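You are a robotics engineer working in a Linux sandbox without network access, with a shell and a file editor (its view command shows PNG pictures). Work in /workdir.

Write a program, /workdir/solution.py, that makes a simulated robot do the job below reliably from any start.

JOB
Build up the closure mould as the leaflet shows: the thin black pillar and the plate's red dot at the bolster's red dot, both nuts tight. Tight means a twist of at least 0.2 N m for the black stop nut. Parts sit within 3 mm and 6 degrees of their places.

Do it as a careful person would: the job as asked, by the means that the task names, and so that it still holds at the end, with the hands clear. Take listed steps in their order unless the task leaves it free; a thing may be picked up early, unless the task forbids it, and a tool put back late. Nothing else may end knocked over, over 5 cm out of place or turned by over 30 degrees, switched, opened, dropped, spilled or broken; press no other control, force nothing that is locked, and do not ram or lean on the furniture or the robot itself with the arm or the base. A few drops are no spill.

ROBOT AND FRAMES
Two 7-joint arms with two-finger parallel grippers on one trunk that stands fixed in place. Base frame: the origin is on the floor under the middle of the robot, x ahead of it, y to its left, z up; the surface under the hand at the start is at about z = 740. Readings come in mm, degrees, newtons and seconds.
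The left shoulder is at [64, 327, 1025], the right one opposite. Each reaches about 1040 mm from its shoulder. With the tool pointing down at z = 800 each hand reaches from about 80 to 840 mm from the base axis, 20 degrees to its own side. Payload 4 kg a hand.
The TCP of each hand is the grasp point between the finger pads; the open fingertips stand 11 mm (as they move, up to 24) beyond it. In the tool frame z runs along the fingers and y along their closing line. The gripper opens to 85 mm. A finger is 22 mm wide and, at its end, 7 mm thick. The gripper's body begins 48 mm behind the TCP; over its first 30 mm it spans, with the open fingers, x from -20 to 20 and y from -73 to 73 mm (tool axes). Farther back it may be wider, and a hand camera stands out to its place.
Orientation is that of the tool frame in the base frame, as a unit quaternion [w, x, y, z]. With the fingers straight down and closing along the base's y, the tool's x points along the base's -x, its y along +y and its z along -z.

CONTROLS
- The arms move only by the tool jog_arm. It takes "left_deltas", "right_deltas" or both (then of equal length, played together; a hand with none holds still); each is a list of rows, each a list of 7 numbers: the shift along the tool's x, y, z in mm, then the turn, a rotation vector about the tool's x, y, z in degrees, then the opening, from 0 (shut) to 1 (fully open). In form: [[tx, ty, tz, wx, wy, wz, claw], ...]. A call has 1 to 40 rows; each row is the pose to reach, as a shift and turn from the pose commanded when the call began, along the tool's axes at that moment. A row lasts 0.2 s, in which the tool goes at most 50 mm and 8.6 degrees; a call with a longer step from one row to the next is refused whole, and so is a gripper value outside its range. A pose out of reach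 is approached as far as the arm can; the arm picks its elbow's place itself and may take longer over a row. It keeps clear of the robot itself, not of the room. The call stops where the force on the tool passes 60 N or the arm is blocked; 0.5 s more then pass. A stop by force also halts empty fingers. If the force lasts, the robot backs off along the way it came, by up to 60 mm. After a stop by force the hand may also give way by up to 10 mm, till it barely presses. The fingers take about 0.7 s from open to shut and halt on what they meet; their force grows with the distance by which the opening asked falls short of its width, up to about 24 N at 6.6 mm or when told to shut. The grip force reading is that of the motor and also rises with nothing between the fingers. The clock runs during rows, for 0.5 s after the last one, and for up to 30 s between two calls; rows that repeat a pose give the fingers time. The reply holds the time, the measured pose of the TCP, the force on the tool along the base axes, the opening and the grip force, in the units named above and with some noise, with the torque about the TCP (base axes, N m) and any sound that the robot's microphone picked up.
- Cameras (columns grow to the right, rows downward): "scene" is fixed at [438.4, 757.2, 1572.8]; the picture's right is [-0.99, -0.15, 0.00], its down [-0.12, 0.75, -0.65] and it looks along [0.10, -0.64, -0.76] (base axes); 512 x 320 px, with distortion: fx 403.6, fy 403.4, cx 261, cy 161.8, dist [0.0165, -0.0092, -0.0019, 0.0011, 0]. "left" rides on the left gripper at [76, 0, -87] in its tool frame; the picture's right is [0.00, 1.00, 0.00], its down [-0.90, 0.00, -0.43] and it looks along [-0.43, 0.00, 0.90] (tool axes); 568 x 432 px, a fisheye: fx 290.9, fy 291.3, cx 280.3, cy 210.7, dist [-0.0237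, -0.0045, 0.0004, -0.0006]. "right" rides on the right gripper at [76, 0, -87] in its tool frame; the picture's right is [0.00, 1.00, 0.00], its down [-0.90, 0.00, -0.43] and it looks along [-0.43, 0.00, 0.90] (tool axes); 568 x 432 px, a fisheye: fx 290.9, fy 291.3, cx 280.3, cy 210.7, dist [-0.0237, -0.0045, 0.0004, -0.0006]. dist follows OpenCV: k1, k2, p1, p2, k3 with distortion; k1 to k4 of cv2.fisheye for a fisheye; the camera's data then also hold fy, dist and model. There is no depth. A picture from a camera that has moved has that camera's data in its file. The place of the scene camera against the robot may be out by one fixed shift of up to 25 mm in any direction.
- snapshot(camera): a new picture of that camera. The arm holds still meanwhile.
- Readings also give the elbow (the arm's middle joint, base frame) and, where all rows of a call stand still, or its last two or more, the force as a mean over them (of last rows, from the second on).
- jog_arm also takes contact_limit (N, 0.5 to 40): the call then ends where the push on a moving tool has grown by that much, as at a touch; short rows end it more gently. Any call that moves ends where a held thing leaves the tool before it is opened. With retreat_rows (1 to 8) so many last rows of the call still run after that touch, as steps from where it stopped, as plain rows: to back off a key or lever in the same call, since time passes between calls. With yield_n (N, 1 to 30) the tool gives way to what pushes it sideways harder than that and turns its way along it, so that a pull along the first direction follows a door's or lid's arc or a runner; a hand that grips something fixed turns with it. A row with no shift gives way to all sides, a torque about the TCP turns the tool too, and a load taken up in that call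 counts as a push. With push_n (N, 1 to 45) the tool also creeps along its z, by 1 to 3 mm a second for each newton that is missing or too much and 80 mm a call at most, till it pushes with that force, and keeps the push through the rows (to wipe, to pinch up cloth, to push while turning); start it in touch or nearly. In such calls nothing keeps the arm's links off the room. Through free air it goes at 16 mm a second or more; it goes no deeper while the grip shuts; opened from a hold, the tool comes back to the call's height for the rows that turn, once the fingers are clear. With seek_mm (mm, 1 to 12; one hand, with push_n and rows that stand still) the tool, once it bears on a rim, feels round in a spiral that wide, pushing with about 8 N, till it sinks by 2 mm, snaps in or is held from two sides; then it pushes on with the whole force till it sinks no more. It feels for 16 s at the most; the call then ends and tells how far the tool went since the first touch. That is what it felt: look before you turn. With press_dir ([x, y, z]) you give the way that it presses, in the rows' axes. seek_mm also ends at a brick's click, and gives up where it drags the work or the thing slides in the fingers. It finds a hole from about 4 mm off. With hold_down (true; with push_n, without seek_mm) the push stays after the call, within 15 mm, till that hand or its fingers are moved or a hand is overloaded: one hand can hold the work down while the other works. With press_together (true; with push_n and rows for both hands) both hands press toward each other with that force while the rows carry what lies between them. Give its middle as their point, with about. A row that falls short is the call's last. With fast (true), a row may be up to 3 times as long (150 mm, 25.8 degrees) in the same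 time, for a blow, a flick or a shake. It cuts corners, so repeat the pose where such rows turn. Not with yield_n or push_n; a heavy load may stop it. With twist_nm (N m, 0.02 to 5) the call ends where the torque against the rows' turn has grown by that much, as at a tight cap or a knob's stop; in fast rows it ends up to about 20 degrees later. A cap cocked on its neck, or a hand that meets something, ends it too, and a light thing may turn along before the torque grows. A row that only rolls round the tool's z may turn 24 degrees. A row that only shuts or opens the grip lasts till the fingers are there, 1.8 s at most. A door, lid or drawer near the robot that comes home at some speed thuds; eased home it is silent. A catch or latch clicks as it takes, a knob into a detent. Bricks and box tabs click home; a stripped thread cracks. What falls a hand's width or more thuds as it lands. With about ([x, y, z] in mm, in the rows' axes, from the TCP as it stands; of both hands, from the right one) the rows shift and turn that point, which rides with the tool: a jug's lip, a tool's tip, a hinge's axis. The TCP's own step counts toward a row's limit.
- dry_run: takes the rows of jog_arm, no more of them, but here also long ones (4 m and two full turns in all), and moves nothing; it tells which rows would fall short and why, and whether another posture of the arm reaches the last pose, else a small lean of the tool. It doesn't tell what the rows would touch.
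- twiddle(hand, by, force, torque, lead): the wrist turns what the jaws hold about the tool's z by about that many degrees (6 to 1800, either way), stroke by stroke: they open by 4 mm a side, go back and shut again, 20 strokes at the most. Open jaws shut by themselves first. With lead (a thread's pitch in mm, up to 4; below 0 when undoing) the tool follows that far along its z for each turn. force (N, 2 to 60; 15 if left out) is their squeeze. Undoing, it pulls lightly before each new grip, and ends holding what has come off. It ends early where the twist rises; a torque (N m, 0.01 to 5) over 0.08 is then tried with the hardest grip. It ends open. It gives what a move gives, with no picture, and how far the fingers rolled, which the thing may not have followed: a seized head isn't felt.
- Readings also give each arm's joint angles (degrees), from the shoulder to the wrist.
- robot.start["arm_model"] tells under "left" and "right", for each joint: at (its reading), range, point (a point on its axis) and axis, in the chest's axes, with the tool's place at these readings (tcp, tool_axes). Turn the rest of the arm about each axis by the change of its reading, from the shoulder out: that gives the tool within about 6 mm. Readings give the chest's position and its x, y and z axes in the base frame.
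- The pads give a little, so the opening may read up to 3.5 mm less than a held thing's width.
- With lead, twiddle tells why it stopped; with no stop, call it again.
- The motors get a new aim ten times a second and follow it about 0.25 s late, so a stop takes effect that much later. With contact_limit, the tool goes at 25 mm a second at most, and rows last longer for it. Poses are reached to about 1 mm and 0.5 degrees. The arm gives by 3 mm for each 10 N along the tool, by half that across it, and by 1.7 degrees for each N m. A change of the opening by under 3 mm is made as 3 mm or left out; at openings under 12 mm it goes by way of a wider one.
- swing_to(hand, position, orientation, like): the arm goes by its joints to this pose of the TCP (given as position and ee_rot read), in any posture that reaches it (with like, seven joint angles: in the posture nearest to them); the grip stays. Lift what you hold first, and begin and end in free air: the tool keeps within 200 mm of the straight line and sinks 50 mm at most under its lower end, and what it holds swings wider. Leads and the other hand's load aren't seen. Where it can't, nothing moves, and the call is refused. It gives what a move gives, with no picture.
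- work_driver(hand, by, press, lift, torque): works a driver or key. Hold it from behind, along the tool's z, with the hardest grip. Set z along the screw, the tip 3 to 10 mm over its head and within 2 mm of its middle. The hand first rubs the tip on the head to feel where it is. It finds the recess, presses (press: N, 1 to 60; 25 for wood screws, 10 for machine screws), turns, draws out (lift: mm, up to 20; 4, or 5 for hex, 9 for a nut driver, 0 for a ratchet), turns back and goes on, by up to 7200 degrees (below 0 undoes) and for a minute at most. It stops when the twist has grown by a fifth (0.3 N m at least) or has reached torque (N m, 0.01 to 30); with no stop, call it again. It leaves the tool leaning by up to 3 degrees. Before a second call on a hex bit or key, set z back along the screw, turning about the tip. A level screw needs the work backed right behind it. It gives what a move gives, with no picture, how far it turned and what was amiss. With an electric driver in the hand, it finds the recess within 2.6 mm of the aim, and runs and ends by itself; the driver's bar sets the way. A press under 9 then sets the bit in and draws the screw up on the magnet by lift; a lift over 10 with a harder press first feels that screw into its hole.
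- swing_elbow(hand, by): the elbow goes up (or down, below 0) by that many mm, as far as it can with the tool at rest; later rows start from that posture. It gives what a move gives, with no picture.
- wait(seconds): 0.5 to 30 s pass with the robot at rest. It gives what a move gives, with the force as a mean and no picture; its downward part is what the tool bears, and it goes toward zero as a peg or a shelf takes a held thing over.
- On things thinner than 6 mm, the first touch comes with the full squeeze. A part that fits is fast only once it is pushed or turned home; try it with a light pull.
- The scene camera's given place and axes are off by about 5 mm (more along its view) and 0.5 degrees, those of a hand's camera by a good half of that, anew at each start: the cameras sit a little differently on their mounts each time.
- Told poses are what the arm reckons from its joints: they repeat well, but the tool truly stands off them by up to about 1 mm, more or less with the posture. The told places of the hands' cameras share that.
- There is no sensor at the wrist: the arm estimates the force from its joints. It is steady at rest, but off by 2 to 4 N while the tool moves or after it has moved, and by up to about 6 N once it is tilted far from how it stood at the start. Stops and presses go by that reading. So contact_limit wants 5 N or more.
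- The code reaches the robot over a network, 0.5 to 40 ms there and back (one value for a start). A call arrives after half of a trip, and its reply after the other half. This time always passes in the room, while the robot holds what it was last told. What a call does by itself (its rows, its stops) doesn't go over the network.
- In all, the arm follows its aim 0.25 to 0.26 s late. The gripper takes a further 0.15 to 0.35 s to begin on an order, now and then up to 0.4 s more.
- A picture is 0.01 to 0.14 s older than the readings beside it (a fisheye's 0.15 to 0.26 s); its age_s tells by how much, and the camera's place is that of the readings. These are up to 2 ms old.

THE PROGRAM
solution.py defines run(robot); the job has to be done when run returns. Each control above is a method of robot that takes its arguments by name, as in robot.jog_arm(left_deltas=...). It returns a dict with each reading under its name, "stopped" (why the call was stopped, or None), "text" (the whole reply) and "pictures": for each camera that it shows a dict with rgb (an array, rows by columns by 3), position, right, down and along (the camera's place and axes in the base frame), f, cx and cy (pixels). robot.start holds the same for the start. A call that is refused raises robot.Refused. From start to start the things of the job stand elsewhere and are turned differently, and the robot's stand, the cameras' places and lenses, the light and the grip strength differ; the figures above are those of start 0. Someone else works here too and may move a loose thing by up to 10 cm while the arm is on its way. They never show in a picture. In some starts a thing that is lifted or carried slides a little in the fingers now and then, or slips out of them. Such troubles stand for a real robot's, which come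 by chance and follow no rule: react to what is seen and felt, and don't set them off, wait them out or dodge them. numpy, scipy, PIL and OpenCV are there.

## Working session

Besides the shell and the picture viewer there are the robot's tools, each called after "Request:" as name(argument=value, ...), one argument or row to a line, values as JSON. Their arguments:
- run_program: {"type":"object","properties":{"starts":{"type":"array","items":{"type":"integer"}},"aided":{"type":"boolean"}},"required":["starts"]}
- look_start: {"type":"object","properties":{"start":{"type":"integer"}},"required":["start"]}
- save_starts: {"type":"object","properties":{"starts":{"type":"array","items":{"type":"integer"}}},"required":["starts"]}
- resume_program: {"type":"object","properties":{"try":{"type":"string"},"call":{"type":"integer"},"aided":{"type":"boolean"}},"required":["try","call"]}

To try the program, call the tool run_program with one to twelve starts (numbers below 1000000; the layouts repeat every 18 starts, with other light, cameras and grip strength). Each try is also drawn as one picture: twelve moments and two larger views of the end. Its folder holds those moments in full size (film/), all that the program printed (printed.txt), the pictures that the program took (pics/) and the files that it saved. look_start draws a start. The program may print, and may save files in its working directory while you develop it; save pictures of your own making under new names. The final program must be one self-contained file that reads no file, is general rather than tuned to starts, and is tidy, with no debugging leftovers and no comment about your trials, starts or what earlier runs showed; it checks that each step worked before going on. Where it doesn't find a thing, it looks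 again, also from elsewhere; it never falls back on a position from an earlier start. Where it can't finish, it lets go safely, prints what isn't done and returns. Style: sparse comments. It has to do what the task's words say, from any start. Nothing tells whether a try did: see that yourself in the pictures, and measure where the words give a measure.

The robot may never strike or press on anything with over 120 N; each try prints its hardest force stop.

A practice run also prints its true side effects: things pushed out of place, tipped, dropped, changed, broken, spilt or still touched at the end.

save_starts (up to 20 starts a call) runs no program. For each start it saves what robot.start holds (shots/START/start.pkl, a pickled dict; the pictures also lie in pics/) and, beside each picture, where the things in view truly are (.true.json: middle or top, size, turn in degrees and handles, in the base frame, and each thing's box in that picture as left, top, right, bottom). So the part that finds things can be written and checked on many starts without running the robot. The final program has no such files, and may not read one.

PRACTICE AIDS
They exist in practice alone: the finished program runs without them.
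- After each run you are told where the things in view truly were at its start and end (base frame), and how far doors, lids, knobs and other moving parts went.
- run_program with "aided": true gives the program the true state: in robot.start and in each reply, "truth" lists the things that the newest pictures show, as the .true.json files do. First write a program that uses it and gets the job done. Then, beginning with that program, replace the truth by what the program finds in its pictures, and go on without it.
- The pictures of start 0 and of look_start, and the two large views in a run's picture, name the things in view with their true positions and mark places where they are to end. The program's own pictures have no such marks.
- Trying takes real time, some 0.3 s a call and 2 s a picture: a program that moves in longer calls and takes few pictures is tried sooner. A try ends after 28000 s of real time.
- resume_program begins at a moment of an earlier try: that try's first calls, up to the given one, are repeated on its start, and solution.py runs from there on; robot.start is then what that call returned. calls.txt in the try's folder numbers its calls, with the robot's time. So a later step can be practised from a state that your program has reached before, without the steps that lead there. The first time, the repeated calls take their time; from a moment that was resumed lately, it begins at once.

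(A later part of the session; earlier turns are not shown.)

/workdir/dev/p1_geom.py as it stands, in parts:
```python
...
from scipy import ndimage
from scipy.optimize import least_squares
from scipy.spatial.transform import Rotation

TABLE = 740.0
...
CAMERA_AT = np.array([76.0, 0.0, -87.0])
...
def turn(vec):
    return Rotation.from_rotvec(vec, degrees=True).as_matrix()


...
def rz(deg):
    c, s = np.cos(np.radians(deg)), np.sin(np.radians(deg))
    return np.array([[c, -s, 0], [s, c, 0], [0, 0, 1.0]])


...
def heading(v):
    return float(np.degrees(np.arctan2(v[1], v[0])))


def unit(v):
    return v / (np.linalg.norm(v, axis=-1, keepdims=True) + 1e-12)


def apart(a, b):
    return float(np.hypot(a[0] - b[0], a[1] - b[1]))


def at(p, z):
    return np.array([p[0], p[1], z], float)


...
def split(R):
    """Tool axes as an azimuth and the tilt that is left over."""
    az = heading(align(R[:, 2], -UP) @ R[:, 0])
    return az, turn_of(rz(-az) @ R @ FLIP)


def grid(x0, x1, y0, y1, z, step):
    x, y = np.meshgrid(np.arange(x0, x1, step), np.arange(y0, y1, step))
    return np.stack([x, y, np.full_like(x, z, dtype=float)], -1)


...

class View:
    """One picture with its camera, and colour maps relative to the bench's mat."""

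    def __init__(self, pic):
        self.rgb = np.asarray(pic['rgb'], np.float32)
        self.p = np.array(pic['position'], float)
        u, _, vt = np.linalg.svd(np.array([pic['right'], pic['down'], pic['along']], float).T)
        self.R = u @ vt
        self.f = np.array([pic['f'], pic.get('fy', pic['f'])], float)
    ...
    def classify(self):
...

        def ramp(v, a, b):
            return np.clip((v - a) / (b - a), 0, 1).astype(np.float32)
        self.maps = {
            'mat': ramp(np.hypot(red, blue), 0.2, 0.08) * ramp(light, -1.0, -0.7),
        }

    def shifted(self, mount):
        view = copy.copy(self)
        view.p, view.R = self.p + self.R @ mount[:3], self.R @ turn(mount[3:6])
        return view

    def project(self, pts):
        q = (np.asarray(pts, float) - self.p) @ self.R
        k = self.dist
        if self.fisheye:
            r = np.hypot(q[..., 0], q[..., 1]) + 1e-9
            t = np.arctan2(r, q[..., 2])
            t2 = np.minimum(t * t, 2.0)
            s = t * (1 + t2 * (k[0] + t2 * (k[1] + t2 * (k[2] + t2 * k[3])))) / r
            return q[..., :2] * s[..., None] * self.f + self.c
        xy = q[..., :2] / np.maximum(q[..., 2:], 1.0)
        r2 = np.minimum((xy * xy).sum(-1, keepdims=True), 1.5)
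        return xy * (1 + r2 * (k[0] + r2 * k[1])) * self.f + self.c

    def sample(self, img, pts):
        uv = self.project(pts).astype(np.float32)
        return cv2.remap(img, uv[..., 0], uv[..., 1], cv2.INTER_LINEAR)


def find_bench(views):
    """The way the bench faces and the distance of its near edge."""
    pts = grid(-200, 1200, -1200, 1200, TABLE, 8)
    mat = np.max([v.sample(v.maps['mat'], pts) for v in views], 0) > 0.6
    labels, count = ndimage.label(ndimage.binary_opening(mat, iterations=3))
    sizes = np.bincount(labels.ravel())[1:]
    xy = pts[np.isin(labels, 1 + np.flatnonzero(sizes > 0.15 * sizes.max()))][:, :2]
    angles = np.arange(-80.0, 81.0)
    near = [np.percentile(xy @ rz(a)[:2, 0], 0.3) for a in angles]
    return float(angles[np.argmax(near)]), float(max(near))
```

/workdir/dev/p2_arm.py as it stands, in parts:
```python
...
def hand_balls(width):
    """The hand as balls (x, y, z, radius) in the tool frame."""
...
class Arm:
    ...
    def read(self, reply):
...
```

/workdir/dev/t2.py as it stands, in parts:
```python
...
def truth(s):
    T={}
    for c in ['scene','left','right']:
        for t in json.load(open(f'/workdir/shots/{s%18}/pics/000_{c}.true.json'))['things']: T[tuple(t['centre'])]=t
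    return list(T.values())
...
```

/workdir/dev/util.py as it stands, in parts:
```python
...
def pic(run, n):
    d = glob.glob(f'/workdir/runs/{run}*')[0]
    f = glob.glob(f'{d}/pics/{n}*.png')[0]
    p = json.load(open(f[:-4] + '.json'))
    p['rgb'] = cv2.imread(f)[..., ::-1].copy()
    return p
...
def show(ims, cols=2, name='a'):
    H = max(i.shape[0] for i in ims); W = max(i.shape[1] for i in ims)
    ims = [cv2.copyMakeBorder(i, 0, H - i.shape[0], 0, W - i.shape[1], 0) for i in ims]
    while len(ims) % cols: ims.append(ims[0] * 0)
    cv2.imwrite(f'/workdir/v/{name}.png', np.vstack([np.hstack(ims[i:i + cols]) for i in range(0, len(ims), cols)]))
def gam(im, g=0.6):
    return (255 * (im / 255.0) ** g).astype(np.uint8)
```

```bash
cd /workdir
python3 - <<'EOF'
import re
s=open('/workdir/dev/p1_geom.py').read()
a=s.index('class View:'); b=s.index('    def shifted')
s=s[:a]+'''def ramp(v, a, b):
    return np.clip((v - a) / (b - a), 0, 1).astype(np.float32)


class View:
    """One picture with its camera, and colour maps relative to the bench's mat."""

    def __init__(self, pic):
        self.rgb = np.asarray(pic['rgb'], np.float32)
        self.p = np.array(pic['position'], float)
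        u, _, vt = np.linalg.svd(np.array([pic['right'], pic['down'], pic['along']], float).T)
        self.R = u @ vt
        self.f = np.array([pic['f'], pic.get('fy', pic['f'])], float)
        self.c = np.array([pic['cx'], pic['cy']], float)
        self.dist = np.array(pic.get('dist', np.zeros(5)), float)
        self.fisheye = pic.get('model') == 'fisheye'
        self.lens = np.zeros(self.rgb.shape[:2], np.float32)
        self.lens[3:-3, 3:-3] = 1
        if self.fisheye:
            rows, cols = np.indices(self.lens.shape)
            self.lens[np.hypot(cols - self.c[0], rows - self.c[1]) > 0.98 * self.f[0]] = 0
        self.open = self.lens.copy()
        self.maps = self.classify()

    def classify(self):
        log = np.log(cv2.GaussianBlur(self.rgb, (0, 0), 0.8) + 8)
        r, b, light = log[..., 0] - log[..., 1], log[..., 2] - log[..., 1], log.mean(2)
        mat = (r < -0.12) & (b < -0.04) & (r < b) & (b > 1.2 * r) & (light > 4.0)
        if mat.sum() < 500:
            mat = light > 4.0
        r, b, light = (m - np.median(m[mat]) for m in (r, b, light))
        lit = ramp(light, -0.85, -0.55)
        return {'mat': ramp(np.hypot(r, b), 0.14, 0.07) * lit,
                'steel': ramp(r, 0.08, 0.16) * ramp(r, 0.4, 0.3) * ramp(b, -0.02, 0.04) * ramp(b, 0.45, 0.35) * lit,
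                'blue': ramp(b - r, 0.25, 0.45) * ramp(b, 0.25, 0.4),
                'gold': ramp(r - b, 0.25, 0.45) * ramp(b, 0.0, -0.1),
                'red': ramp(r, 0.35, 0.6) * ramp(b, -0.05, 0.05),
                'dark': ramp(light, -0.4, -0.8) * ramp(b - r, 0.35, 0.2) * ramp(r - b, 0.35, 0.2)}

    def cover(self, balls):
        """Marks the pixels that these balls hide."""
        far = np.linalg.norm(balls[:, :3] - self.p, axis=1)
        ahead = (balls[:, :3] - self.p) @ self.R[:, 2] > 0.25 * far
        ahead &= far > 2 * balls[:, 3]
        for uv, size in zip(self.project(balls[ahead, :3]), balls[ahead, 3] / far[ahead]):
            cv2.circle(self.open, (int(uv[0]), int(uv[1])), int(1.2 * size * self.f[0] + 9), 0, -1)

'''+s[b:]
s=s.replace("from scipy.optimize import least_squares\n","")
open('/workdir/dev/p1_geom.py','w').write(s)
EOF
cat > dev/p2_things.py <<'EOF'


# ---------------------------------------------------------------- the things

def rod(r, z0, z1, edges='', x=0.0):
    return SimpleNamespace(x=x, a=r, b=None, z0=z0, z1=z1, edges=edges)


def block(a, b, z0, z1, edges=''):
    return SimpleNamespace(x=0.0, a=a, b=b, z0=z0, z1=z1, edges=edges)


def circle(x, y, z, r, n=28):
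    a = np.arange(n) * 2 * np.pi / n
    return np.column_stack([x + r * np.cos(a), y + r * np.sin(a), np.full(n, z), -np.sin(a), np.cos(a), 0 * a])


def segment(p, q, gap=2.5):
    p, q = np.array(p, float), np.array(q, float)
    n = int(np.clip(np.linalg.norm(q - p) / gap, 1, 24))
    s = (np.arange(n)[:, None] + 1) / (n + 1)
    return np.hstack([p + s * (q - p), np.tile(unit(q - p), (n, 1))])


def oblong(x, y, z, a, b):
    c = [(x + a, y + b, z), (x - a, y + b, z), (x - a, y - b, z), (x + a, y - b, z)]
    return np.vstack([segment(c[i - 1], c[i]) for i in range(4)])


CORNERS = [(-1, -1), (-1, 1), (1, 1), (1, -1)]
POCKETS = [(33.0 * a, 27.0 * b) for a, b in CORNERS]
BORES = [(76.0 * a, 46.0 * b) for a, b in CORNERS]
STUDS = [(-80.0, 0.0), (80.0, 0.0)]
SLOTS = [-78.0, -26.0, 26.0, 78.0]
DECK = 52.0

# Each thing stands on z = 0. Edges to fit: top, bottom, sides; 'o' keeps the outline only.
SOLIDS = {
    'bolster': [block(97.5, 65.5, 0, DECK), block(121, 65.5, 0, 10)] + [rod(4, DECK, DECK + 43, x=x) for x, _ in STUDS],
    'plate': [block(95.6, 61.7, 0, 4, 't'), rod(5.5, 4, 20), rod(9.7, 20, 39, 's')],
    'rack': [block(105, 20, 0, 30.5, 't')],
    'leaflet': [block(212, 3, 0, 300)],
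    'core': [block(14, 14, 0, 14, 'ts'), rod(11, 14, 70, 's'), rod(9.3, 70, 72, 't')],
    'pillar': [rod(8, 0, 81.5, 's'), rod(6.7, 81.5, 83, 't')],
    'thin pillar': [rod(7, 0, 81.5, 's'), rod(5.8, 81.5, 83, 't')],
    'spring': [rod(12.7, 1, 23, 'tbso')],
    'ring': [rod(15, 0, 6), rod(17.5, 6, 16, 'ts')],
    'nut': [rod(7.8, 0, 22.3, 'bso'), rod(13.9, 22.3, 33.7, 'tbso')],
}
MARKS = {
    'bolster': [oblong(x, y, DECK, 15.5, 15.5) for x, y in POCKETS] + [circle(-55.2, -56.2, DECK, 5.3)]
    + [circle(x, y, DECK, 9.1 if k else 8.0) for k, (x, y) in enumerate(BORES)],
    'plate': [circle(x, y, 4, 15.9) for x, y in POCKETS] + [circle(-57.3, -53.5, 4, 5.2)]
    + [circle(x, y, 4, 9.0 if k else 8.0) for k, (x, y) in enumerate(BORES)] + [circle(x, y, 4, 5.4) for x, y in STUDS],
    'ring': [circle(0, 0, 16, 12)],
}


class Thing:
    def __init__(self, kind, p, R=None):
        self.kind, self.p, self.R = kind, np.array(p, float), np.eye(3) if R is None else R
        self.solids = SOLIDS.get(kind, [])

    @property
    def yaw(self):
        return heading(self.R[:, 0])

    @property
    def upright(self):
        return self.R[2, 2] > 0.95

    @property
    def middle(self):
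        return self.place([0, 0, max(s.z1 for s in self.solids) / 2])

    def place(self, local):
        return self.p + np.asarray(local, float) @ self.R.T

    def moved(self, p, R):
        other = copy.copy(self)
        other.p, other.R = np.array(p, float), R
        return other

    def distance(self, pts):
        q = (pts - self.p) @ self.R
        best = np.inf
        for s in self.solids:
            x, y = q[..., 0] - s.x, q[..., 1]
            d = [np.hypot(x, y) - s.a] if s.b is None else [abs(x) - s.a, abs(y) - s.b]
            d = np.array(d + [abs(q[..., 2] - (s.z0 + s.z1) / 2) - (s.z1 - s.z0) / 2])
            best = np.minimum(best, np.sqrt((np.maximum(d, 0) ** 2).sum(0)) + np.minimum(d.max(0), 0))
        return best

    def hulls(self, margin=0.0):
        """Points round each solid."""
        return [self.place(np.vstack([circle(s.x, 0, z, s.a + margin, 10) if s.b is None
                                      else oblong(0, 0, z, s.a + margin, s.b + margin)[::2]
                                      for z in (s.z0, s.z1 + margin)])[:, :3]) for s in self.solids]

    def edges(self, eye, others=()):
        """Points and tangents of the edges that can be seen from eye."""
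        e = (eye - self.p) @ self.R
        found = list(MARKS.get(self.kind, []))
        for s in self.solids:
            for z in [z for z, key in ((s.z1, 't'), (s.z0, 'b')) if key in s.edges]:
                found.append(circle(s.x, 0, z, s.a, 36) if s.b is None else oblong(0, 0, z, s.a, s.b))
            if 's' in s.edges and s.b is not None:
                found += [segment((a * s.a, b * s.b, s.z0), (a * s.a, b * s.b, s.z1), 4) for a, b in CORNERS]
            elif 's' in s.edges and np.hypot(e[0], e[1]) > 1.5 * s.a:
                for sign in (-1, 1):
                    rim = rz(heading(e) + sign * np.degrees(np.arccos(s.a / np.hypot(e[0], e[1]))))[:, 0] * s.a
                    found.append(segment(at(rim, s.z0), at(rim, s.z1), 3.5))
        found = np.vstack(found)
        pts, tangents = self.place(found[:, :3]), found[:, 3:] @ self.R.T
        back = unit(eye - pts)
        across = np.cross(back, tangents)
        keep = np.linalg.norm(across, axis=1) > 0.25
        ray = pts[:, None] + np.arange(1.5, 95, 1.5)[:, None] * back[:, None]
        keep &= self.distance(ray).min(1) > -0.3
        for other in others:
            if other.distance(ray[:, ::8]).min() < 10:
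                keep &= other.distance(ray).min(1) > 0.7
        if 'o' in self.solids[0].edges:
            line = pts[:, None] + np.arange(-40, 40, 1.0)[:, None] * back[:, None]
            aside = 0.6 * unit(across)[:, None]
            keep &= np.maximum(self.distance(line + aside).min(1), self.distance(line - aside).min(1)) > 0
        return pts[keep], tangents[keep]


# ---------------------------------------------------------------- finding things

def disc(r0, r1, centres=((0, 0),)):
    g = grid(-r1, r1 + 0.1, -r1, r1 + 0.1, 0, min(1.0, r1 / 4))[..., :2].reshape(-1, 2)
    g = g[(np.hypot(*g.T) >= r0) & (np.hypot(*g.T) <= r1)]
    return np.vstack([g + c for c in centres])


def patch(x0, x1, y0, y1):
    return grid(x0, x1 + 0.1, y0, y1 + 0.1, 0, 1.0 if x1 - x0 < 80 else 2.0)[..., :2].reshape(-1, 2)


def frame(a, b, width):
    g = patch(-a - width, a + width, -b - width, b + width)
    return g[(abs(g[:, 0]) > a) | (abs(g[:, 1]) > b)]


def holed(a, b, holes):
    g = patch(-a, a, -b, b)
    for centres, r in holes:
        g = g[np.linalg.norm(g[:, None] - np.array(centres), axis=2).min(1) > r]
    return g


def pose_on_table(kind, x, y, yaw, lying=False):
    if kind == 'leaflet':
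        return Thing(kind, [x, y, TABLE], rz(yaw) @ turn([-30, 0, 0]))
    if not lying:
        return Thing(kind, [x, y, TABLE], rz(yaw))
    thing = Thing(kind, [0, 0, 0], rz(yaw) @ turn([0, 90, 0]))
    return thing.moved([x, y, TABLE + max(s.a for s in thing.solids)] - thing.middle, thing.R)


# Looks from above: grid step, yaw step, yaw period and layers of (colour, height, points, weight).
LOOKS = {
    'bolster': (3, 3, 360, [('steel', DECK, holed(94, 62, [(BORES, 11), (POCKETS, 21)]), 0.4),
                            ('dark', DECK, disc(0, 6, BORES), 0.25), ('red', DECK, disc(0, 4, [(-55, -56)]), 0.2),
                            ('mat', 0, frame(135, 95, 12), 0.15)]),
    'plate': (3, 3, 360, [('steel', 4, holed(93, 59, [(BORES, 11), (POCKETS, 18), ([(0, 0)], 20)]), 0.35),
                          ('mat', 4, disc(0, 11, POCKETS), 0.25), ('red', 4, disc(0, 4, [(-57, -53.5)]), 0.2),
                          ('mat', 0, frame(100, 66, 8), 0.2)]),
    'rack': (2, 2, 180, [('steel', 30, holed(103, 18, [([(x, 0) for x in SLOTS], 11)]), 0.6),
                         ('steel', 30, frame(107, 22, 6), -0.6), ('mat', 0, frame(115, 32, 8), 0.4)]),
    'leaflet': (4, 2, 360, [('steel', 15, patch(-206, 206, 2, 14), 0.4), ('steel', 50, patch(-206, 206, 20, 40), 0.2),
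                            ('mat', 0, patch(-210, 210, -16, -4), 0.3),
                            ('mat', 15, np.vstack([patch(216, 230, 0, 16), patch(-230, -216, 0, 16)]), 0.1)]),
    'core': (1.5, 10, 90, [('steel', 72, disc(0, 9), 0.65), ('steel', 72, disc(13, 17), -0.45),
                           ('steel', 14, holed(13, 13, [([(0, 0)], 12)]), 0.35), ('steel', 14, frame(16, 16, 4), -0.25)]),
    'spring': (1.5, 360, 360, [('blue', 22, disc(9.5, 12.5), 0.6), ('blue', 12, disc(9.5, 12.5), 0.4),
                               ('blue', 12, disc(19, 23), -0.6)]),
    'ring': (1.5, 360, 360, [('gold', 16, disc(12.5, 17), 1.0), ('gold', 12, disc(21, 25), -0.6)]),
    'nut': (1.5, 360, 360, [('dark', 30, disc(6, 13), 0.7), ('dark', 10, disc(0, 7), 0.3),
                            ('dark', 30, disc(16, 20), -0.8)]),
    'lying nut': (1.5, 8, 360, [('dark', 14, patch(6, 16, -13, 13), 0.5), ('dark', 14, patch(-16, 4, -7, 7), 0.5),
                                ('dark', 14, np.vstack([patch(-17, 2, 10, 15), patch(-17, 2, -15, -10)]), -0.5),
                                ('dark', 14, frame(20, 17, 4), -0.5)]),
}


def search(views, look, area, known=(), count=1, least=0.5):
    """The best places for a look within area, with what is known blanked out; best first."""
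    step, yaw_step, period, layers = LOOKS[look]
    masks = []
    for view in views:
        masks.append(view.open.copy())
        for hull in (h for thing in known for h in thing.hulls(2.0)):
            if ((hull - view.p) @ view.R[:, 2]).max() > 0:
                cv2.fillConvexPoly(masks[-1], cv2.convexHull(view.project(hull).astype(np.int32)), 0)
    size = int(max(np.hypot(*pts.T).max() for _, _, pts, _ in layers) / step) + 2
    x0, x1, y0, y1 = np.array(area) + np.array([-1, 1, -1, 1]) * size * step
    fields = []
    for colour, z, _, _ in layers:
        pts = grid(x0, x1, y0, y1, TABLE + z, step)
        total = weight = 0
        for view, mask in zip(views, masks):
            w = view.sample(mask, pts) * unit(view.p - pts)[..., 2].astype(np.float32) ** 4
            total, weight = total + w * view.sample(view.maps[colour], pts), weight + w
        seen = np.minimum(weight / 0.05, 1)
        fields.append((total / (weight + 1e-6) * seen, seen))
    best = np.full(fields[0][0].shape, -1.0)
    best_yaw = np.zeros(best.shape)
    for yaw in np.arange(0, period, yaw_step):
        score = 0
        for (_, _, pts, gain), (value, seen) in zip(layers, fields):
            cells = np.rint(pts @ rz(yaw)[:2, :2].T / step).astype(int) + size
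            kernel = np.zeros((2 * size + 1, 2 * size + 1), np.float32)
            np.add.at(kernel, (cells[:, 1], cells[:, 0]), 1 / len(pts))
            score = score + gain * cv2.filter2D(value, -1, kernel) / np.maximum(cv2.filter2D(seen, -1, kernel), 0.7)
        best_yaw[score > best] = yaw
        best = np.maximum(best, score)
    best, best_yaw = best[size:-size, size:-size], best_yaw[size:-size, size:-size]
    xy = grid(x0, x1, y0, y1, 0, step)[size:-size, size:-size]
    found = []
    while len(found) < count and best.max() > least:
        k = np.unravel_index(best.argmax(), best.shape)
        thing = pose_on_table(look.replace('lying ', ''), *xy[k][:2], best_yaw[k], look.startswith('lying'))
        thing.score = float(best[k])
        found.append(thing)
        best[np.linalg.norm(xy - xy[k], axis=2) < 24] = -1
    return found


def edge_profiles(view, uv, normals, span):
    """Edge strength along the normals, every half pixel."""
    t = np.arange(-span - 2, span + 2.1, 0.5)
    tangents = normals[:, ::-1] * [1, -1]
    line = uv[:, None] + t[:, None] * normals[:, None]
    colour = 0
    for k in (-1.5, 0, 1.5):
        q = (line + k * tangents[:, None]).astype(np.float32)
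        colour = colour + cv2.remap(view.rgb, q[..., 0], q[..., 1], cv2.INTER_LINEAR) / 3
    slope = ndimage.gaussian_filter1d(colour, 1.3, axis=1, order=1)[:, 4:-4] * 2
    grey = slope.mean(2, keepdims=True)
    return np.sqrt(grey[..., 0] ** 2 + 4 * ((slope - grey) ** 2).mean(2))


def fit(thing, views, slack, pivot=None, others=(), masked=True, mount_slack=None):
    """Fits the thing's edges to the pictures.

    slack is the doubt about its pose: three shifts and three turns, about pivot = (point, axes).
    With mount_slack the camera's place on the hand is fitted too.
    Returns the fitted thing, with the share of its edges that were found, and the mount's correction.
    """
    origin, axes = pivot or (thing.middle, np.eye(3))
    sigma = np.r_[slack, np.zeros(6) if mount_slack is None else mount_slack]
    free = np.flatnonzero(sigma)
    rng = np.random.default_rng(0)

    def posed(u):
        x = np.zeros(12)
        x[free] = u * sigma[free]
        S = turn(axes @ x[3:6])
        return thing.moved(origin + axes @ x[:3] + S @ (thing.p - origin), S @ thing.R), x[6:]

    u, share = np.zeros(len(free)), 0.0
    for span, scatter in ((22, 1.0), (8, 0.25), (4, 0), (2.5, 0), (2, 0)):
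        now, mount = posed(u)
        nudged = [posed(u + 0.01 * d) for d in np.eye(len(u))]
        rates, profiles = [], []
        for view in views:
            cam = view.shifted(mount)
            pts, tangents = now.edges(cam.p, others)
            if len(pts) == 0:
                continue
            keep = cam.sample(view.open if masked else view.lens, pts[None])[0] > 0.5
            pts, tangents = pts[keep], tangents[keep]
            if len(pts) == 0:
                continue
            uv = cam.project(pts)
            normals = unit(cam.project(pts + 0.1 * tangents) - uv)[:, ::-1] * [1, -1]
            local = (pts - now.p) @ now.R
            rates.append(np.stack([((view.shifted(m).project(t.place(local)) - uv) * normals).sum(1) * 100
                                   for t, m in nudged], 1))
            profiles.append(edge_profiles(view, uv, normals, span))
        if sum(map(len, rates)) < 15:
            share = 0.0
            break
        rates, profiles = np.vstack(rates), np.vstack(profiles)
        each = np.arange(len(rates))
        if scatter:
            worth = ndimage.gaussian_filter1d(profiles / (profiles + 8), 2.5 * scatter + 0.5, axis=1)
            worth = np.pad(worth - np.median(worth, axis=1, keepdims=True), ((0, 0), (1, 1)))
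            tries = np.zeros((1, len(u)))
            for size, n in ((1.0, 250), (0.4, 50), (0.15, 25), (0.06, 15)):
                tries = np.vstack([tries] + [c + size * scatter * rng.standard_normal((n * (12 // len(tries)), len(u)))
                                             for c in tries])
                cells = np.clip(np.rint(2 * (tries @ rates.T + span)).astype(int) + 1, 0, worth.shape[1] - 1)
                merit = worth[each, cells].mean(1) - 0.004 * ((u + tries) ** 2).sum(1)
                tries = tries[np.argsort(-merit)[:12]]
            u = u + tries[0]
            continue
        offsets = np.arange(-span, span + 0.1, 0.5)
        k = np.clip((profiles * np.exp(-0.5 * (offsets / span) ** 2)).argmax(1), 1, len(offsets) - 2)
        a, b, c = profiles[each, k - 1], profiles[each, k], profiles[each, k + 1]
        gap = offsets[k] + 0.5 * np.clip(0.5 * (a - c) / np.minimum(a - 2 * b + c, -1e-6), -1, 1)
        trust = ramp(b, 1.5, 6) * (b >= np.maximum(a, c))
        d = np.zeros(len(u))
        for _ in range(6):
            w = trust / (1 + ((gap - rates @ d) / 0.6) ** 2)
            d = np.linalg.solve(rates.T @ (rates * w[:, None]) + np.eye(len(u)), rates.T @ (w * gap) - u)
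        u = u + d
        share = float(np.mean((abs(gap - rates @ d) < 1.0) & (trust > 0.4)))
    result, mount = posed(u)
    result.share = share
    return result, mount
EOF
git mv 2>/dev/null; mv dev/p2_arm.py dev/p3_arm.py
cat > dev/dv.py <<'EOF'
from util import *
import time
for _f in ('p1_geom','p2_things','p3_arm'): exec(compile(open(f'/workdir/dev/{_f}.py').read(),_f,'exec'))
np.set_printoptions(suppress=True,precision=2,linewidth=200)
def truth(s):
    T={}
    for c in ['scene','left','right']:
        for t in json.load(open(f'/workdir/shots/{s%18}/pics/000_{c}.true.json'))['things']: T[tuple(t['centre'])]=t
    return list(T.values())
CAMR=np.array([[0,1,0],[-.9026,0,-.4305],[-.4305,0,.9026]]).T
def load(f,width=None):
    v=View(dict(json.load(open(f[:-4]+'.json')),rgb=cv2.imread(f)[...,::-1])); v.name=f
    v.toolR=v.R@CAMR.T; v.tcp=v.p-v.toolR@CAMERA_AT
    if width is not None:
        b=hand_balls(width); b[:,:3]=v.tcp+b[:,:3]@v.toolR.T; v.cover(b)
    return v
def files(r): return [f for f in sorted(glob.glob(f'/workdir/runs/{r}/pics/*.png')) if 'scene' not in f and '/000_' not in f]
def draw(v,things,k=3,crop=None,others=(),g=1):
    im=cv2.resize(gam(v.rgb[...,::-1],g),None,fx=k,fy=k,interpolation=cv2.INTER_CUBIC)
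    for t,col in zip(things,[(0,0,255),(0,255,255),(255,0,255)]*20):
        P,_=t.edges(v.p,others)
        for q in v.project(P): cv2.circle(im,(int(round((q[0]+.5)*k-.5)),int(round((q[1]+.5)*k-.5))),1 if k>2.5 else 0,col,-1)
    if crop:
        c=(v.project(things[0].middle)*k).astype(int); h=int(crop*k)
        im=cv2.copyMakeBorder(im,h,h,h,h,0); c=np.clip(c,0,[im.shape[1]-2*h,im.shape[0]-2*h]); im=im[c[1]:c[1]+2*h,c[0]:c[0]+2*h].copy()
    return im
EOF
cat > dev/t3.py <<'EOF'
from dv import *
ims=[]
for s in (0,2,3,9,11,16):
    w=float(open(f'/workdir/runs/006_start{s}/log.txt').readlines()[3].split("['")[0].split()[-1])
    vs=[load(f,w) for f in files(f'006_start{s}')]
    a,e=find_bench(vs)
    c=np.array([[e,-650,0],[e,650,0],[e+560,650,0],[e+560,-650,0]])@rz(a).T
    area=(c[:,0].min(),c[:,0].max(),c[:,1].min(),c[:,1].max())
    known=[];T=truth(s)
    print('start',s)
    for look in ('bolster','leaflet','plate','rack','core','spring','ring','lying nut','nut'):
        t0=time.time()
        big=look in('bolster','leaflet','plate','rack')
        f=search(vs,look,area,known,2 if big else 6,.2)
        out=[]
        for t in f:
            d=min(T,key=lambda x:apart(x['centre'],t.middle))
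            out.append(f"{t.score:.2f}"+(f"({t.p[0]:.0f},{t.p[1]:.0f},{t.yaw:.0f})" if big or 'nut' in look else f"[{apart(d['centre'],t.middle):.0f}]"))
        print('  ',look,f'{time.time()-t0:.1f}s',*out)
        if big: known.append(f[0])
        if look=='rack': known+=[Thing('pillar',f[0].place([x,0,6])) for x in SLOTS]
    if s in(0,3):
        v=vs[2]; ims+=[(v.rgb[...,::-1]*(.5+.5*v.open[...,None])).astype(np.uint8),(np.dstack([v.maps['steel'],v.maps['mat'],v.maps['dark']])*255).astype(np.uint8)]
show(ims,2)
EOF
python3 dev/t3.py
```

```text
start 0
   bolster 7.5s 0.75(640,67,-90) 0.63(655,88,-72)
   leaflet 7.6s 0.95(812,22,-100) 0.90(816,46,-102)
   plate 7.5s 0.85(745,-338,-9) 0.62(724,-446,-99)
   rack 8.8s 0.73(726,326,102) 0.65(720,354,102)
   core 2.7s 0.74[3] 0.65[2] 0.60[3] 0.55[244] 0.55[2] 0.54[88]
   spring 1.5s 0.90[1] 0.89[2] 0.85[0] 0.85[1]
   ring 0.9s 0.97[2] 0.94[1] 0.92[2] 0.84[2] 0.20[26] 0.20[25]
   lying nut 7.8s 0.69(635,379,128) 0.65(556,229,0) 0.61(567,19,-80) 0.49(564,43,-72) 0.49(564,89,-72) 0.49(564,115,72)
   nut 1.3s 0.63(616,400,0) 0.57(582,229,0) 0.41(570,4,0) 0.36(568,78,0) 0.36(568,28,0) 0.35(448,241,0)
start 2
   bolster 6.0s 0.83(690,-32,-90) 0.63(702,-11,-72)
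   leaflet 4.8s 0.97(858,52,-88) 0.91(862,28,-86)
   plate 5.9s 0.87(753,-308,-90) 0.58(633,-290,168)
   rack 8.7s 0.88(732,298,98) 0.78(736,274,98)
   core 2.9s 0.77[3] 0.71[1] 0.70[3] 0.66[6] 0.60[202] 0.53[151]
   spring 1.3s 0.89[2] 0.85[2] 0.84[2] 0.72[4]
   ring 0.9s 0.95[1] 0.95[1] 0.92[1] 0.86[2]
   lying nut 8.0s 0.82(619,340,-32) 0.75(573,125,-176) 0.59(620,-30,96) 0.57(622,62,-104) 0.55(620,-58,-96) 0.55(620,-61,96)
   nut 1.5s 0.55(551,128,0) 0.50(638,329,0) 0.41(617,-5,0) 0.41(620,44,0) 0.40(620,-79,0) 0.38(620,-52,0)
start 3
   bolster 11.6s 0.80(465,-509,-135) 0.62(489,-506,-117)
   leaflet 11.1s 0.97(648,-624,-140) 0.92(668,-608,-142)
   plate 16.2s 0.88(324,-782,-129) 0.60(240,-710,141)
   rack 20.1s 0.88(668,-342,58) 0.78(654,-364,58)
   core 6.9s 0.74[3] 0.72[2] 0.71[1] 0.70[1] 0.59[243] 0.59[172]
   spring 3.0s 0.95[1] 0.94[2] 0.93[1] 0.89[2]
   ring 1.9s 0.97[3] 0.96[1] 0.95[2] 0.90[1] 0.30[483] 0.22[544]
   lying nut 17.4s 0.87(242,-92,-8) 0.87(131,-217,-8) 0.84(196,-238,136) 0.80(597,-290,56) 0.79(266,-96,0) 0.73(500,-104,96)
   nut 3.4s 0.63(288,-96,0) 0.63(609,-273,0) 0.62(176,-221,0) 0.57(225,-300,0) 0.55(509,-89,0) 0.54(152,-215,0)
start 9
   bolster 11.8s 0.84(613,430,-45) 0.65(610,454,-27)
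   leaflet 10.8s 0.98(752,608,-52) 0.92(736,632,-54)
   plate 16.1s 0.89(988,280,-54) 0.61(901,217,-141)
   rack 20.1s 0.86(414,696,152) 0.76(436,684,152)
   core 6.4s 0.79[1] 0.74[2] 0.67[1] 0.57[236] 0.55[215] 0.55[222]
   spring 3.7s 0.90[1] 0.88[1] 0.88[1] 0.87[1] 0.20[25]
   ring 2.6s 0.94[2] 0.93[2] 0.92[2] 0.86[2] 0.67[556] 0.53[577]
   lying nut 18.4s 0.75(442,528,-80) 0.70(276,583,-80) 0.64(55,1147,64) 0.59(192,274,40) 0.59(90,397,16) 0.56(289,527,104)
   nut 3.5s 0.55(232,280,0) 0.55(130,397,0) 0.51(448,502,0) 0.49(238,319,0) 0.48(289,555,0) 0.46(225,375,0)
start 11
   bolster 7.5s 0.80(539,-80,-90) 0.61(518,-92,-108)
   leaflet 7.1s 0.98(736,10,-86) 0.92(736,-14,-84)
   plate 7.1s 0.87(710,-431,141) 0.60(785,-350,48)
   rack 8.2s 0.81(616,188,92) 0.69(614,212,92)
   core 2.8s 0.79[3] 0.69[0] 0.63[1] 0.59[69] 0.58[4] 0.57[199]
   spring 1.3s 0.90[4] 0.90[4] 0.85[2] 0.83[2]
   ring 1.0s 0.94[4] 0.87[4] 0.74[0] 0.74[4] 0.22[24]
   lying nut 5.9s 0.83(490,222,-80) 0.69(395,67,-16) 0.48(468,4,-88) 0.41(467,-20,-96) 0.40(499,164,96) 0.39(465,-127,88)
   nut 0.7s 0.60(494,202,0) 0.55(420,54,0) 0.34(468,-6,0) 0.32(413,572,0) 0.29(466,-98,0) 0.28(467,-30,0)
start 16
   bolster 5.3s 0.85(594,-79,-90) 0.65(573,-94,-108)
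   leaflet 7.8s 0.97(778,-123,-92) 0.92(778,-147,-90)
   plate 7.1s 0.91(672,-478,-144) 0.61(615,-370,114)
   rack 8.8s 0.84(664,197,74) 0.74(656,171,74)
   core 2.9s 0.84[5] 0.79[5] 0.59[3] 0.53[164] 0.50[52] 0.48[145]
   spring 1.5s 0.91[5] 0.90[4] 0.90[3] 0.90[4]
   ring 1.1s 0.96[5] 0.92[4] 0.88[3] 0.87[3] 0.25[28] 0.23[28]
   lying nut 7.5s 0.78(476,39,160) 0.77(487,158,-8) 0.55(524,-90,-96) 0.54(522,-31,88) 0.51(522,-50,-88) 0.51(522,-55,88)
   nut 1.5s 0.58(458,49,0) 0.50(510,158,0) 0.40(524,-23,0) 0.39(522,-73,0) 0.39(522,-109,0) 0.36(522,-47,0)
```

View /workdir/v/a.png

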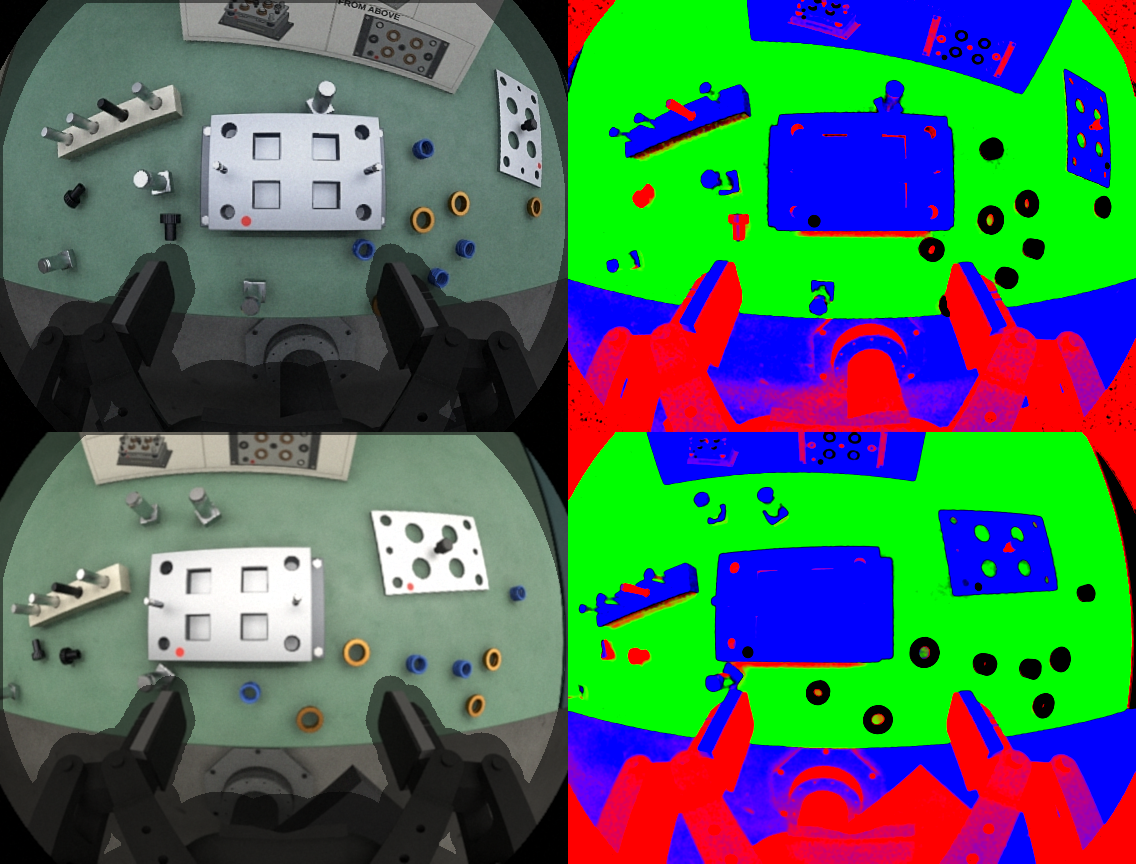

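```bash
cd /workdir; ls; ls dev runs; cat dev/p1_geom.py
```

```text
dev
pics
runs
shots
solution.py
start0
v
dev:
base.py
cal004.npy
cal004b.npy
dv.py
ef.py
ex1.py
ex2.py
ex3.py
log.py
m1.py
m2.py
m3.py
m4.py
p1_geom.py
p2_things.py
p3_arm.py
t1.py
t2.py
t3.py
util.py
vw.py

runs:
002_start5
003_start5
004_start5
005_start0
005_start2
005_start3
005_start9
006_start0
006_start11
006_start16
006_start2
006_start3
006_start9
"""Builds up the closure mould: cores, pillars, springs, plate, rings, stop nuts."""
import copy
from types import SimpleNamespace

import cv2
import numpy as np
from scipy import ndimage
from scipy.spatial.transform import Rotation

TABLE = 740.0
UP = np.array([0.0, 0.0, 1.0])
FLIP = np.diag([1.0, -1.0, -1.0])
CAMERA_AT = np.array([76.0, 0.0, -87.0])


# ---------------------------------------------------------------- geometry

def turn(vec):
    return Rotation.from_rotvec(vec, degrees=True).as_matrix()


def turn_of(R):
    return Rotation.from_matrix(R).as_rotvec(degrees=True)


def rz(deg):
    c, s = np.cos(np.radians(deg)), np.sin(np.radians(deg))
    return np.array([[c, -s, 0], [s, c, 0], [0, 0, 1.0]])


def wrap(deg, period=360.0):
    return (deg + period / 2) % period - period / 2


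def heading(v):
    return float(np.degrees(np.arctan2(v[1], v[0])))


def unit(v):
    return v / (np.linalg.norm(v, axis=-1, keepdims=True) + 1e-12)


def apart(a, b):
    return float(np.hypot(a[0] - b[0], a[1] - b[1]))


def at(p, z):
    return np.array([p[0], p[1], z], float)


def align(a, b):
    """The least turn that takes direction a to direction b."""
    axis = np.cross(a, b)
    return turn(unit(axis) * np.degrees(np.arctan2(np.linalg.norm(axis), np.dot(a, b))))


def tool(az, lean=0.0):
    """Tool pointing down, its camera toward az and its fingers leaning that way."""
    return rz(az) @ turn([0, -lean, 0]) @ FLIP


def split(R):
    """Tool axes as an azimuth and the tilt that is left over."""
    az = heading(align(R[:, 2], -UP) @ R[:, 0])
    return az, turn_of(rz(-az) @ R @ FLIP)


def grid(x0, x1, y0, y1, z, step):
    x, y = np.meshgrid(np.arange(x0, x1, step), np.arange(y0, y1, step))
    return np.stack([x, y, np.full_like(x, z, dtype=float)], -1)


# ---------------------------------------------------------------- pictures

def ramp(v, a, b):
    return np.clip((v - a) / (b - a), 0, 1).astype(np.float32)


class View:
    """One picture with its camera, and colour maps relative to the bench's mat."""

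    def __init__(self, pic):
        self.rgb = np.asarray(pic['rgb'], np.float32)
        self.p = np.array(pic['position'], float)
        u, _, vt = np.linalg.svd(np.array([pic['right'], pic['down'], pic['along']], float).T)
        self.R = u @ vt
        self.f = np.array([pic['f'], pic.get('fy', pic['f'])], float)
        self.c = np.array([pic['cx'], pic['cy']], float)
        self.dist = np.array(pic.get('dist', np.zeros(5)), float)
        self.fisheye = pic.get('model') == 'fisheye'
        self.lens = np.zeros(self.rgb.shape[:2], np.float32)
        self.lens[3:-3, 3:-3] = 1
        if self.fisheye:
            rows, cols = np.indices(self.lens.shape)
            self.lens[np.hypot(cols - self.c[0], rows - self.c[1]) > 0.98 * self.f[0]] = 0
        self.open = self.lens.copy()
        self.maps = self.classify()

    def classify(self):
        log = np.log(cv2.GaussianBlur(self.rgb, (0, 0), 0.8) + 8)
        r, b, light = log[..., 0] - log[..., 1], log[..., 2] - log[..., 1], log.mean(2)
        mat = (r < -0.12) & (b < -0.04) & (r < b) & (b > 1.2 * r) & (light > 4.0)
        if mat.sum() < 500:
            mat = light > 4.0
        r, b, light = (m - np.median(m[mat]) for m in (r, b, light))
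        lit = ramp(light, -0.85, -0.55)
        return {'mat': ramp(np.hypot(r, b), 0.14, 0.07) * lit,
                'steel': ramp(r, 0.08, 0.16) * ramp(r, 0.4, 0.3) * ramp(b, -0.02, 0.04) * ramp(b, 0.45, 0.35) * lit,
                'blue': ramp(b - r, 0.25, 0.45) * ramp(b, 0.25, 0.4),
                'gold': ramp(r - b, 0.25, 0.45) * ramp(b, 0.0, -0.1),
                'red': ramp(r, 0.35, 0.6) * ramp(b, -0.05, 0.05),
                'dark': ramp(light, -0.4, -0.8) * ramp(b - r, 0.35, 0.2) * ramp(r - b, 0.35, 0.2)}

    def cover(self, balls):
        """Marks the pixels that these balls hide."""
        far = np.linalg.norm(balls[:, :3] - self.p, axis=1)
        ahead = (balls[:, :3] - self.p) @ self.R[:, 2] > 0.25 * far
        ahead &= far > 2 * balls[:, 3]
        for uv, size in zip(self.project(balls[ahead, :3]), balls[ahead, 3] / far[ahead]):
            cv2.circle(self.open, (int(uv[0]), int(uv[1])), int(1.2 * size * self.f[0] + 9), 0, -1)

    def shifted(self, mount):
        view = copy.copy(self)
        view.p, view.R = self.p + self.R @ mount[:3], self.R @ turn(mount[3:6])
        return view

    def project(self, pts):
        q = (np.asarray(pts, float) - self.p) @ self.R
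        k = self.dist
        if self.fisheye:
            r = np.hypot(q[..., 0], q[..., 1]) + 1e-9
            t = np.arctan2(r, q[..., 2])
            t2 = np.minimum(t * t, 2.0)
            s = t * (1 + t2 * (k[0] + t2 * (k[1] + t2 * (k[2] + t2 * k[3])))) / r
            return q[..., :2] * s[..., None] * self.f + self.c
        xy = q[..., :2] / np.maximum(q[..., 2:], 1.0)
        r2 = np.minimum((xy * xy).sum(-1, keepdims=True), 1.5)
        return xy * (1 + r2 * (k[0] + r2 * k[1])) * self.f + self.c

    def sample(self, img, pts):
        uv = self.project(pts).astype(np.float32)
        return cv2.remap(img, uv[..., 0], uv[..., 1], cv2.INTER_LINEAR)


def find_bench(views):
    """The way the bench faces and the distance of its near edge."""
    pts = grid(-200, 1200, -1200, 1200, TABLE, 8)
    mat = np.max([v.sample(v.maps['mat'], pts) for v in views], 0) > 0.6
    labels, count = ndimage.label(ndimage.binary_opening(mat, iterations=3))
    sizes = np.bincount(labels.ravel())[1:]
    xy = pts[np.isin(labels, 1 + np.flatnonzero(sizes > 0.15 * sizes.max()))][:, :2]
    angles = np.arange(-80.0, 81.0)
    near = [np.percentile(xy @ rz(a)[:2, 0], 0.3) for a in angles]
    return float(angles[np.argmax(near)]), float(max(near))
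```

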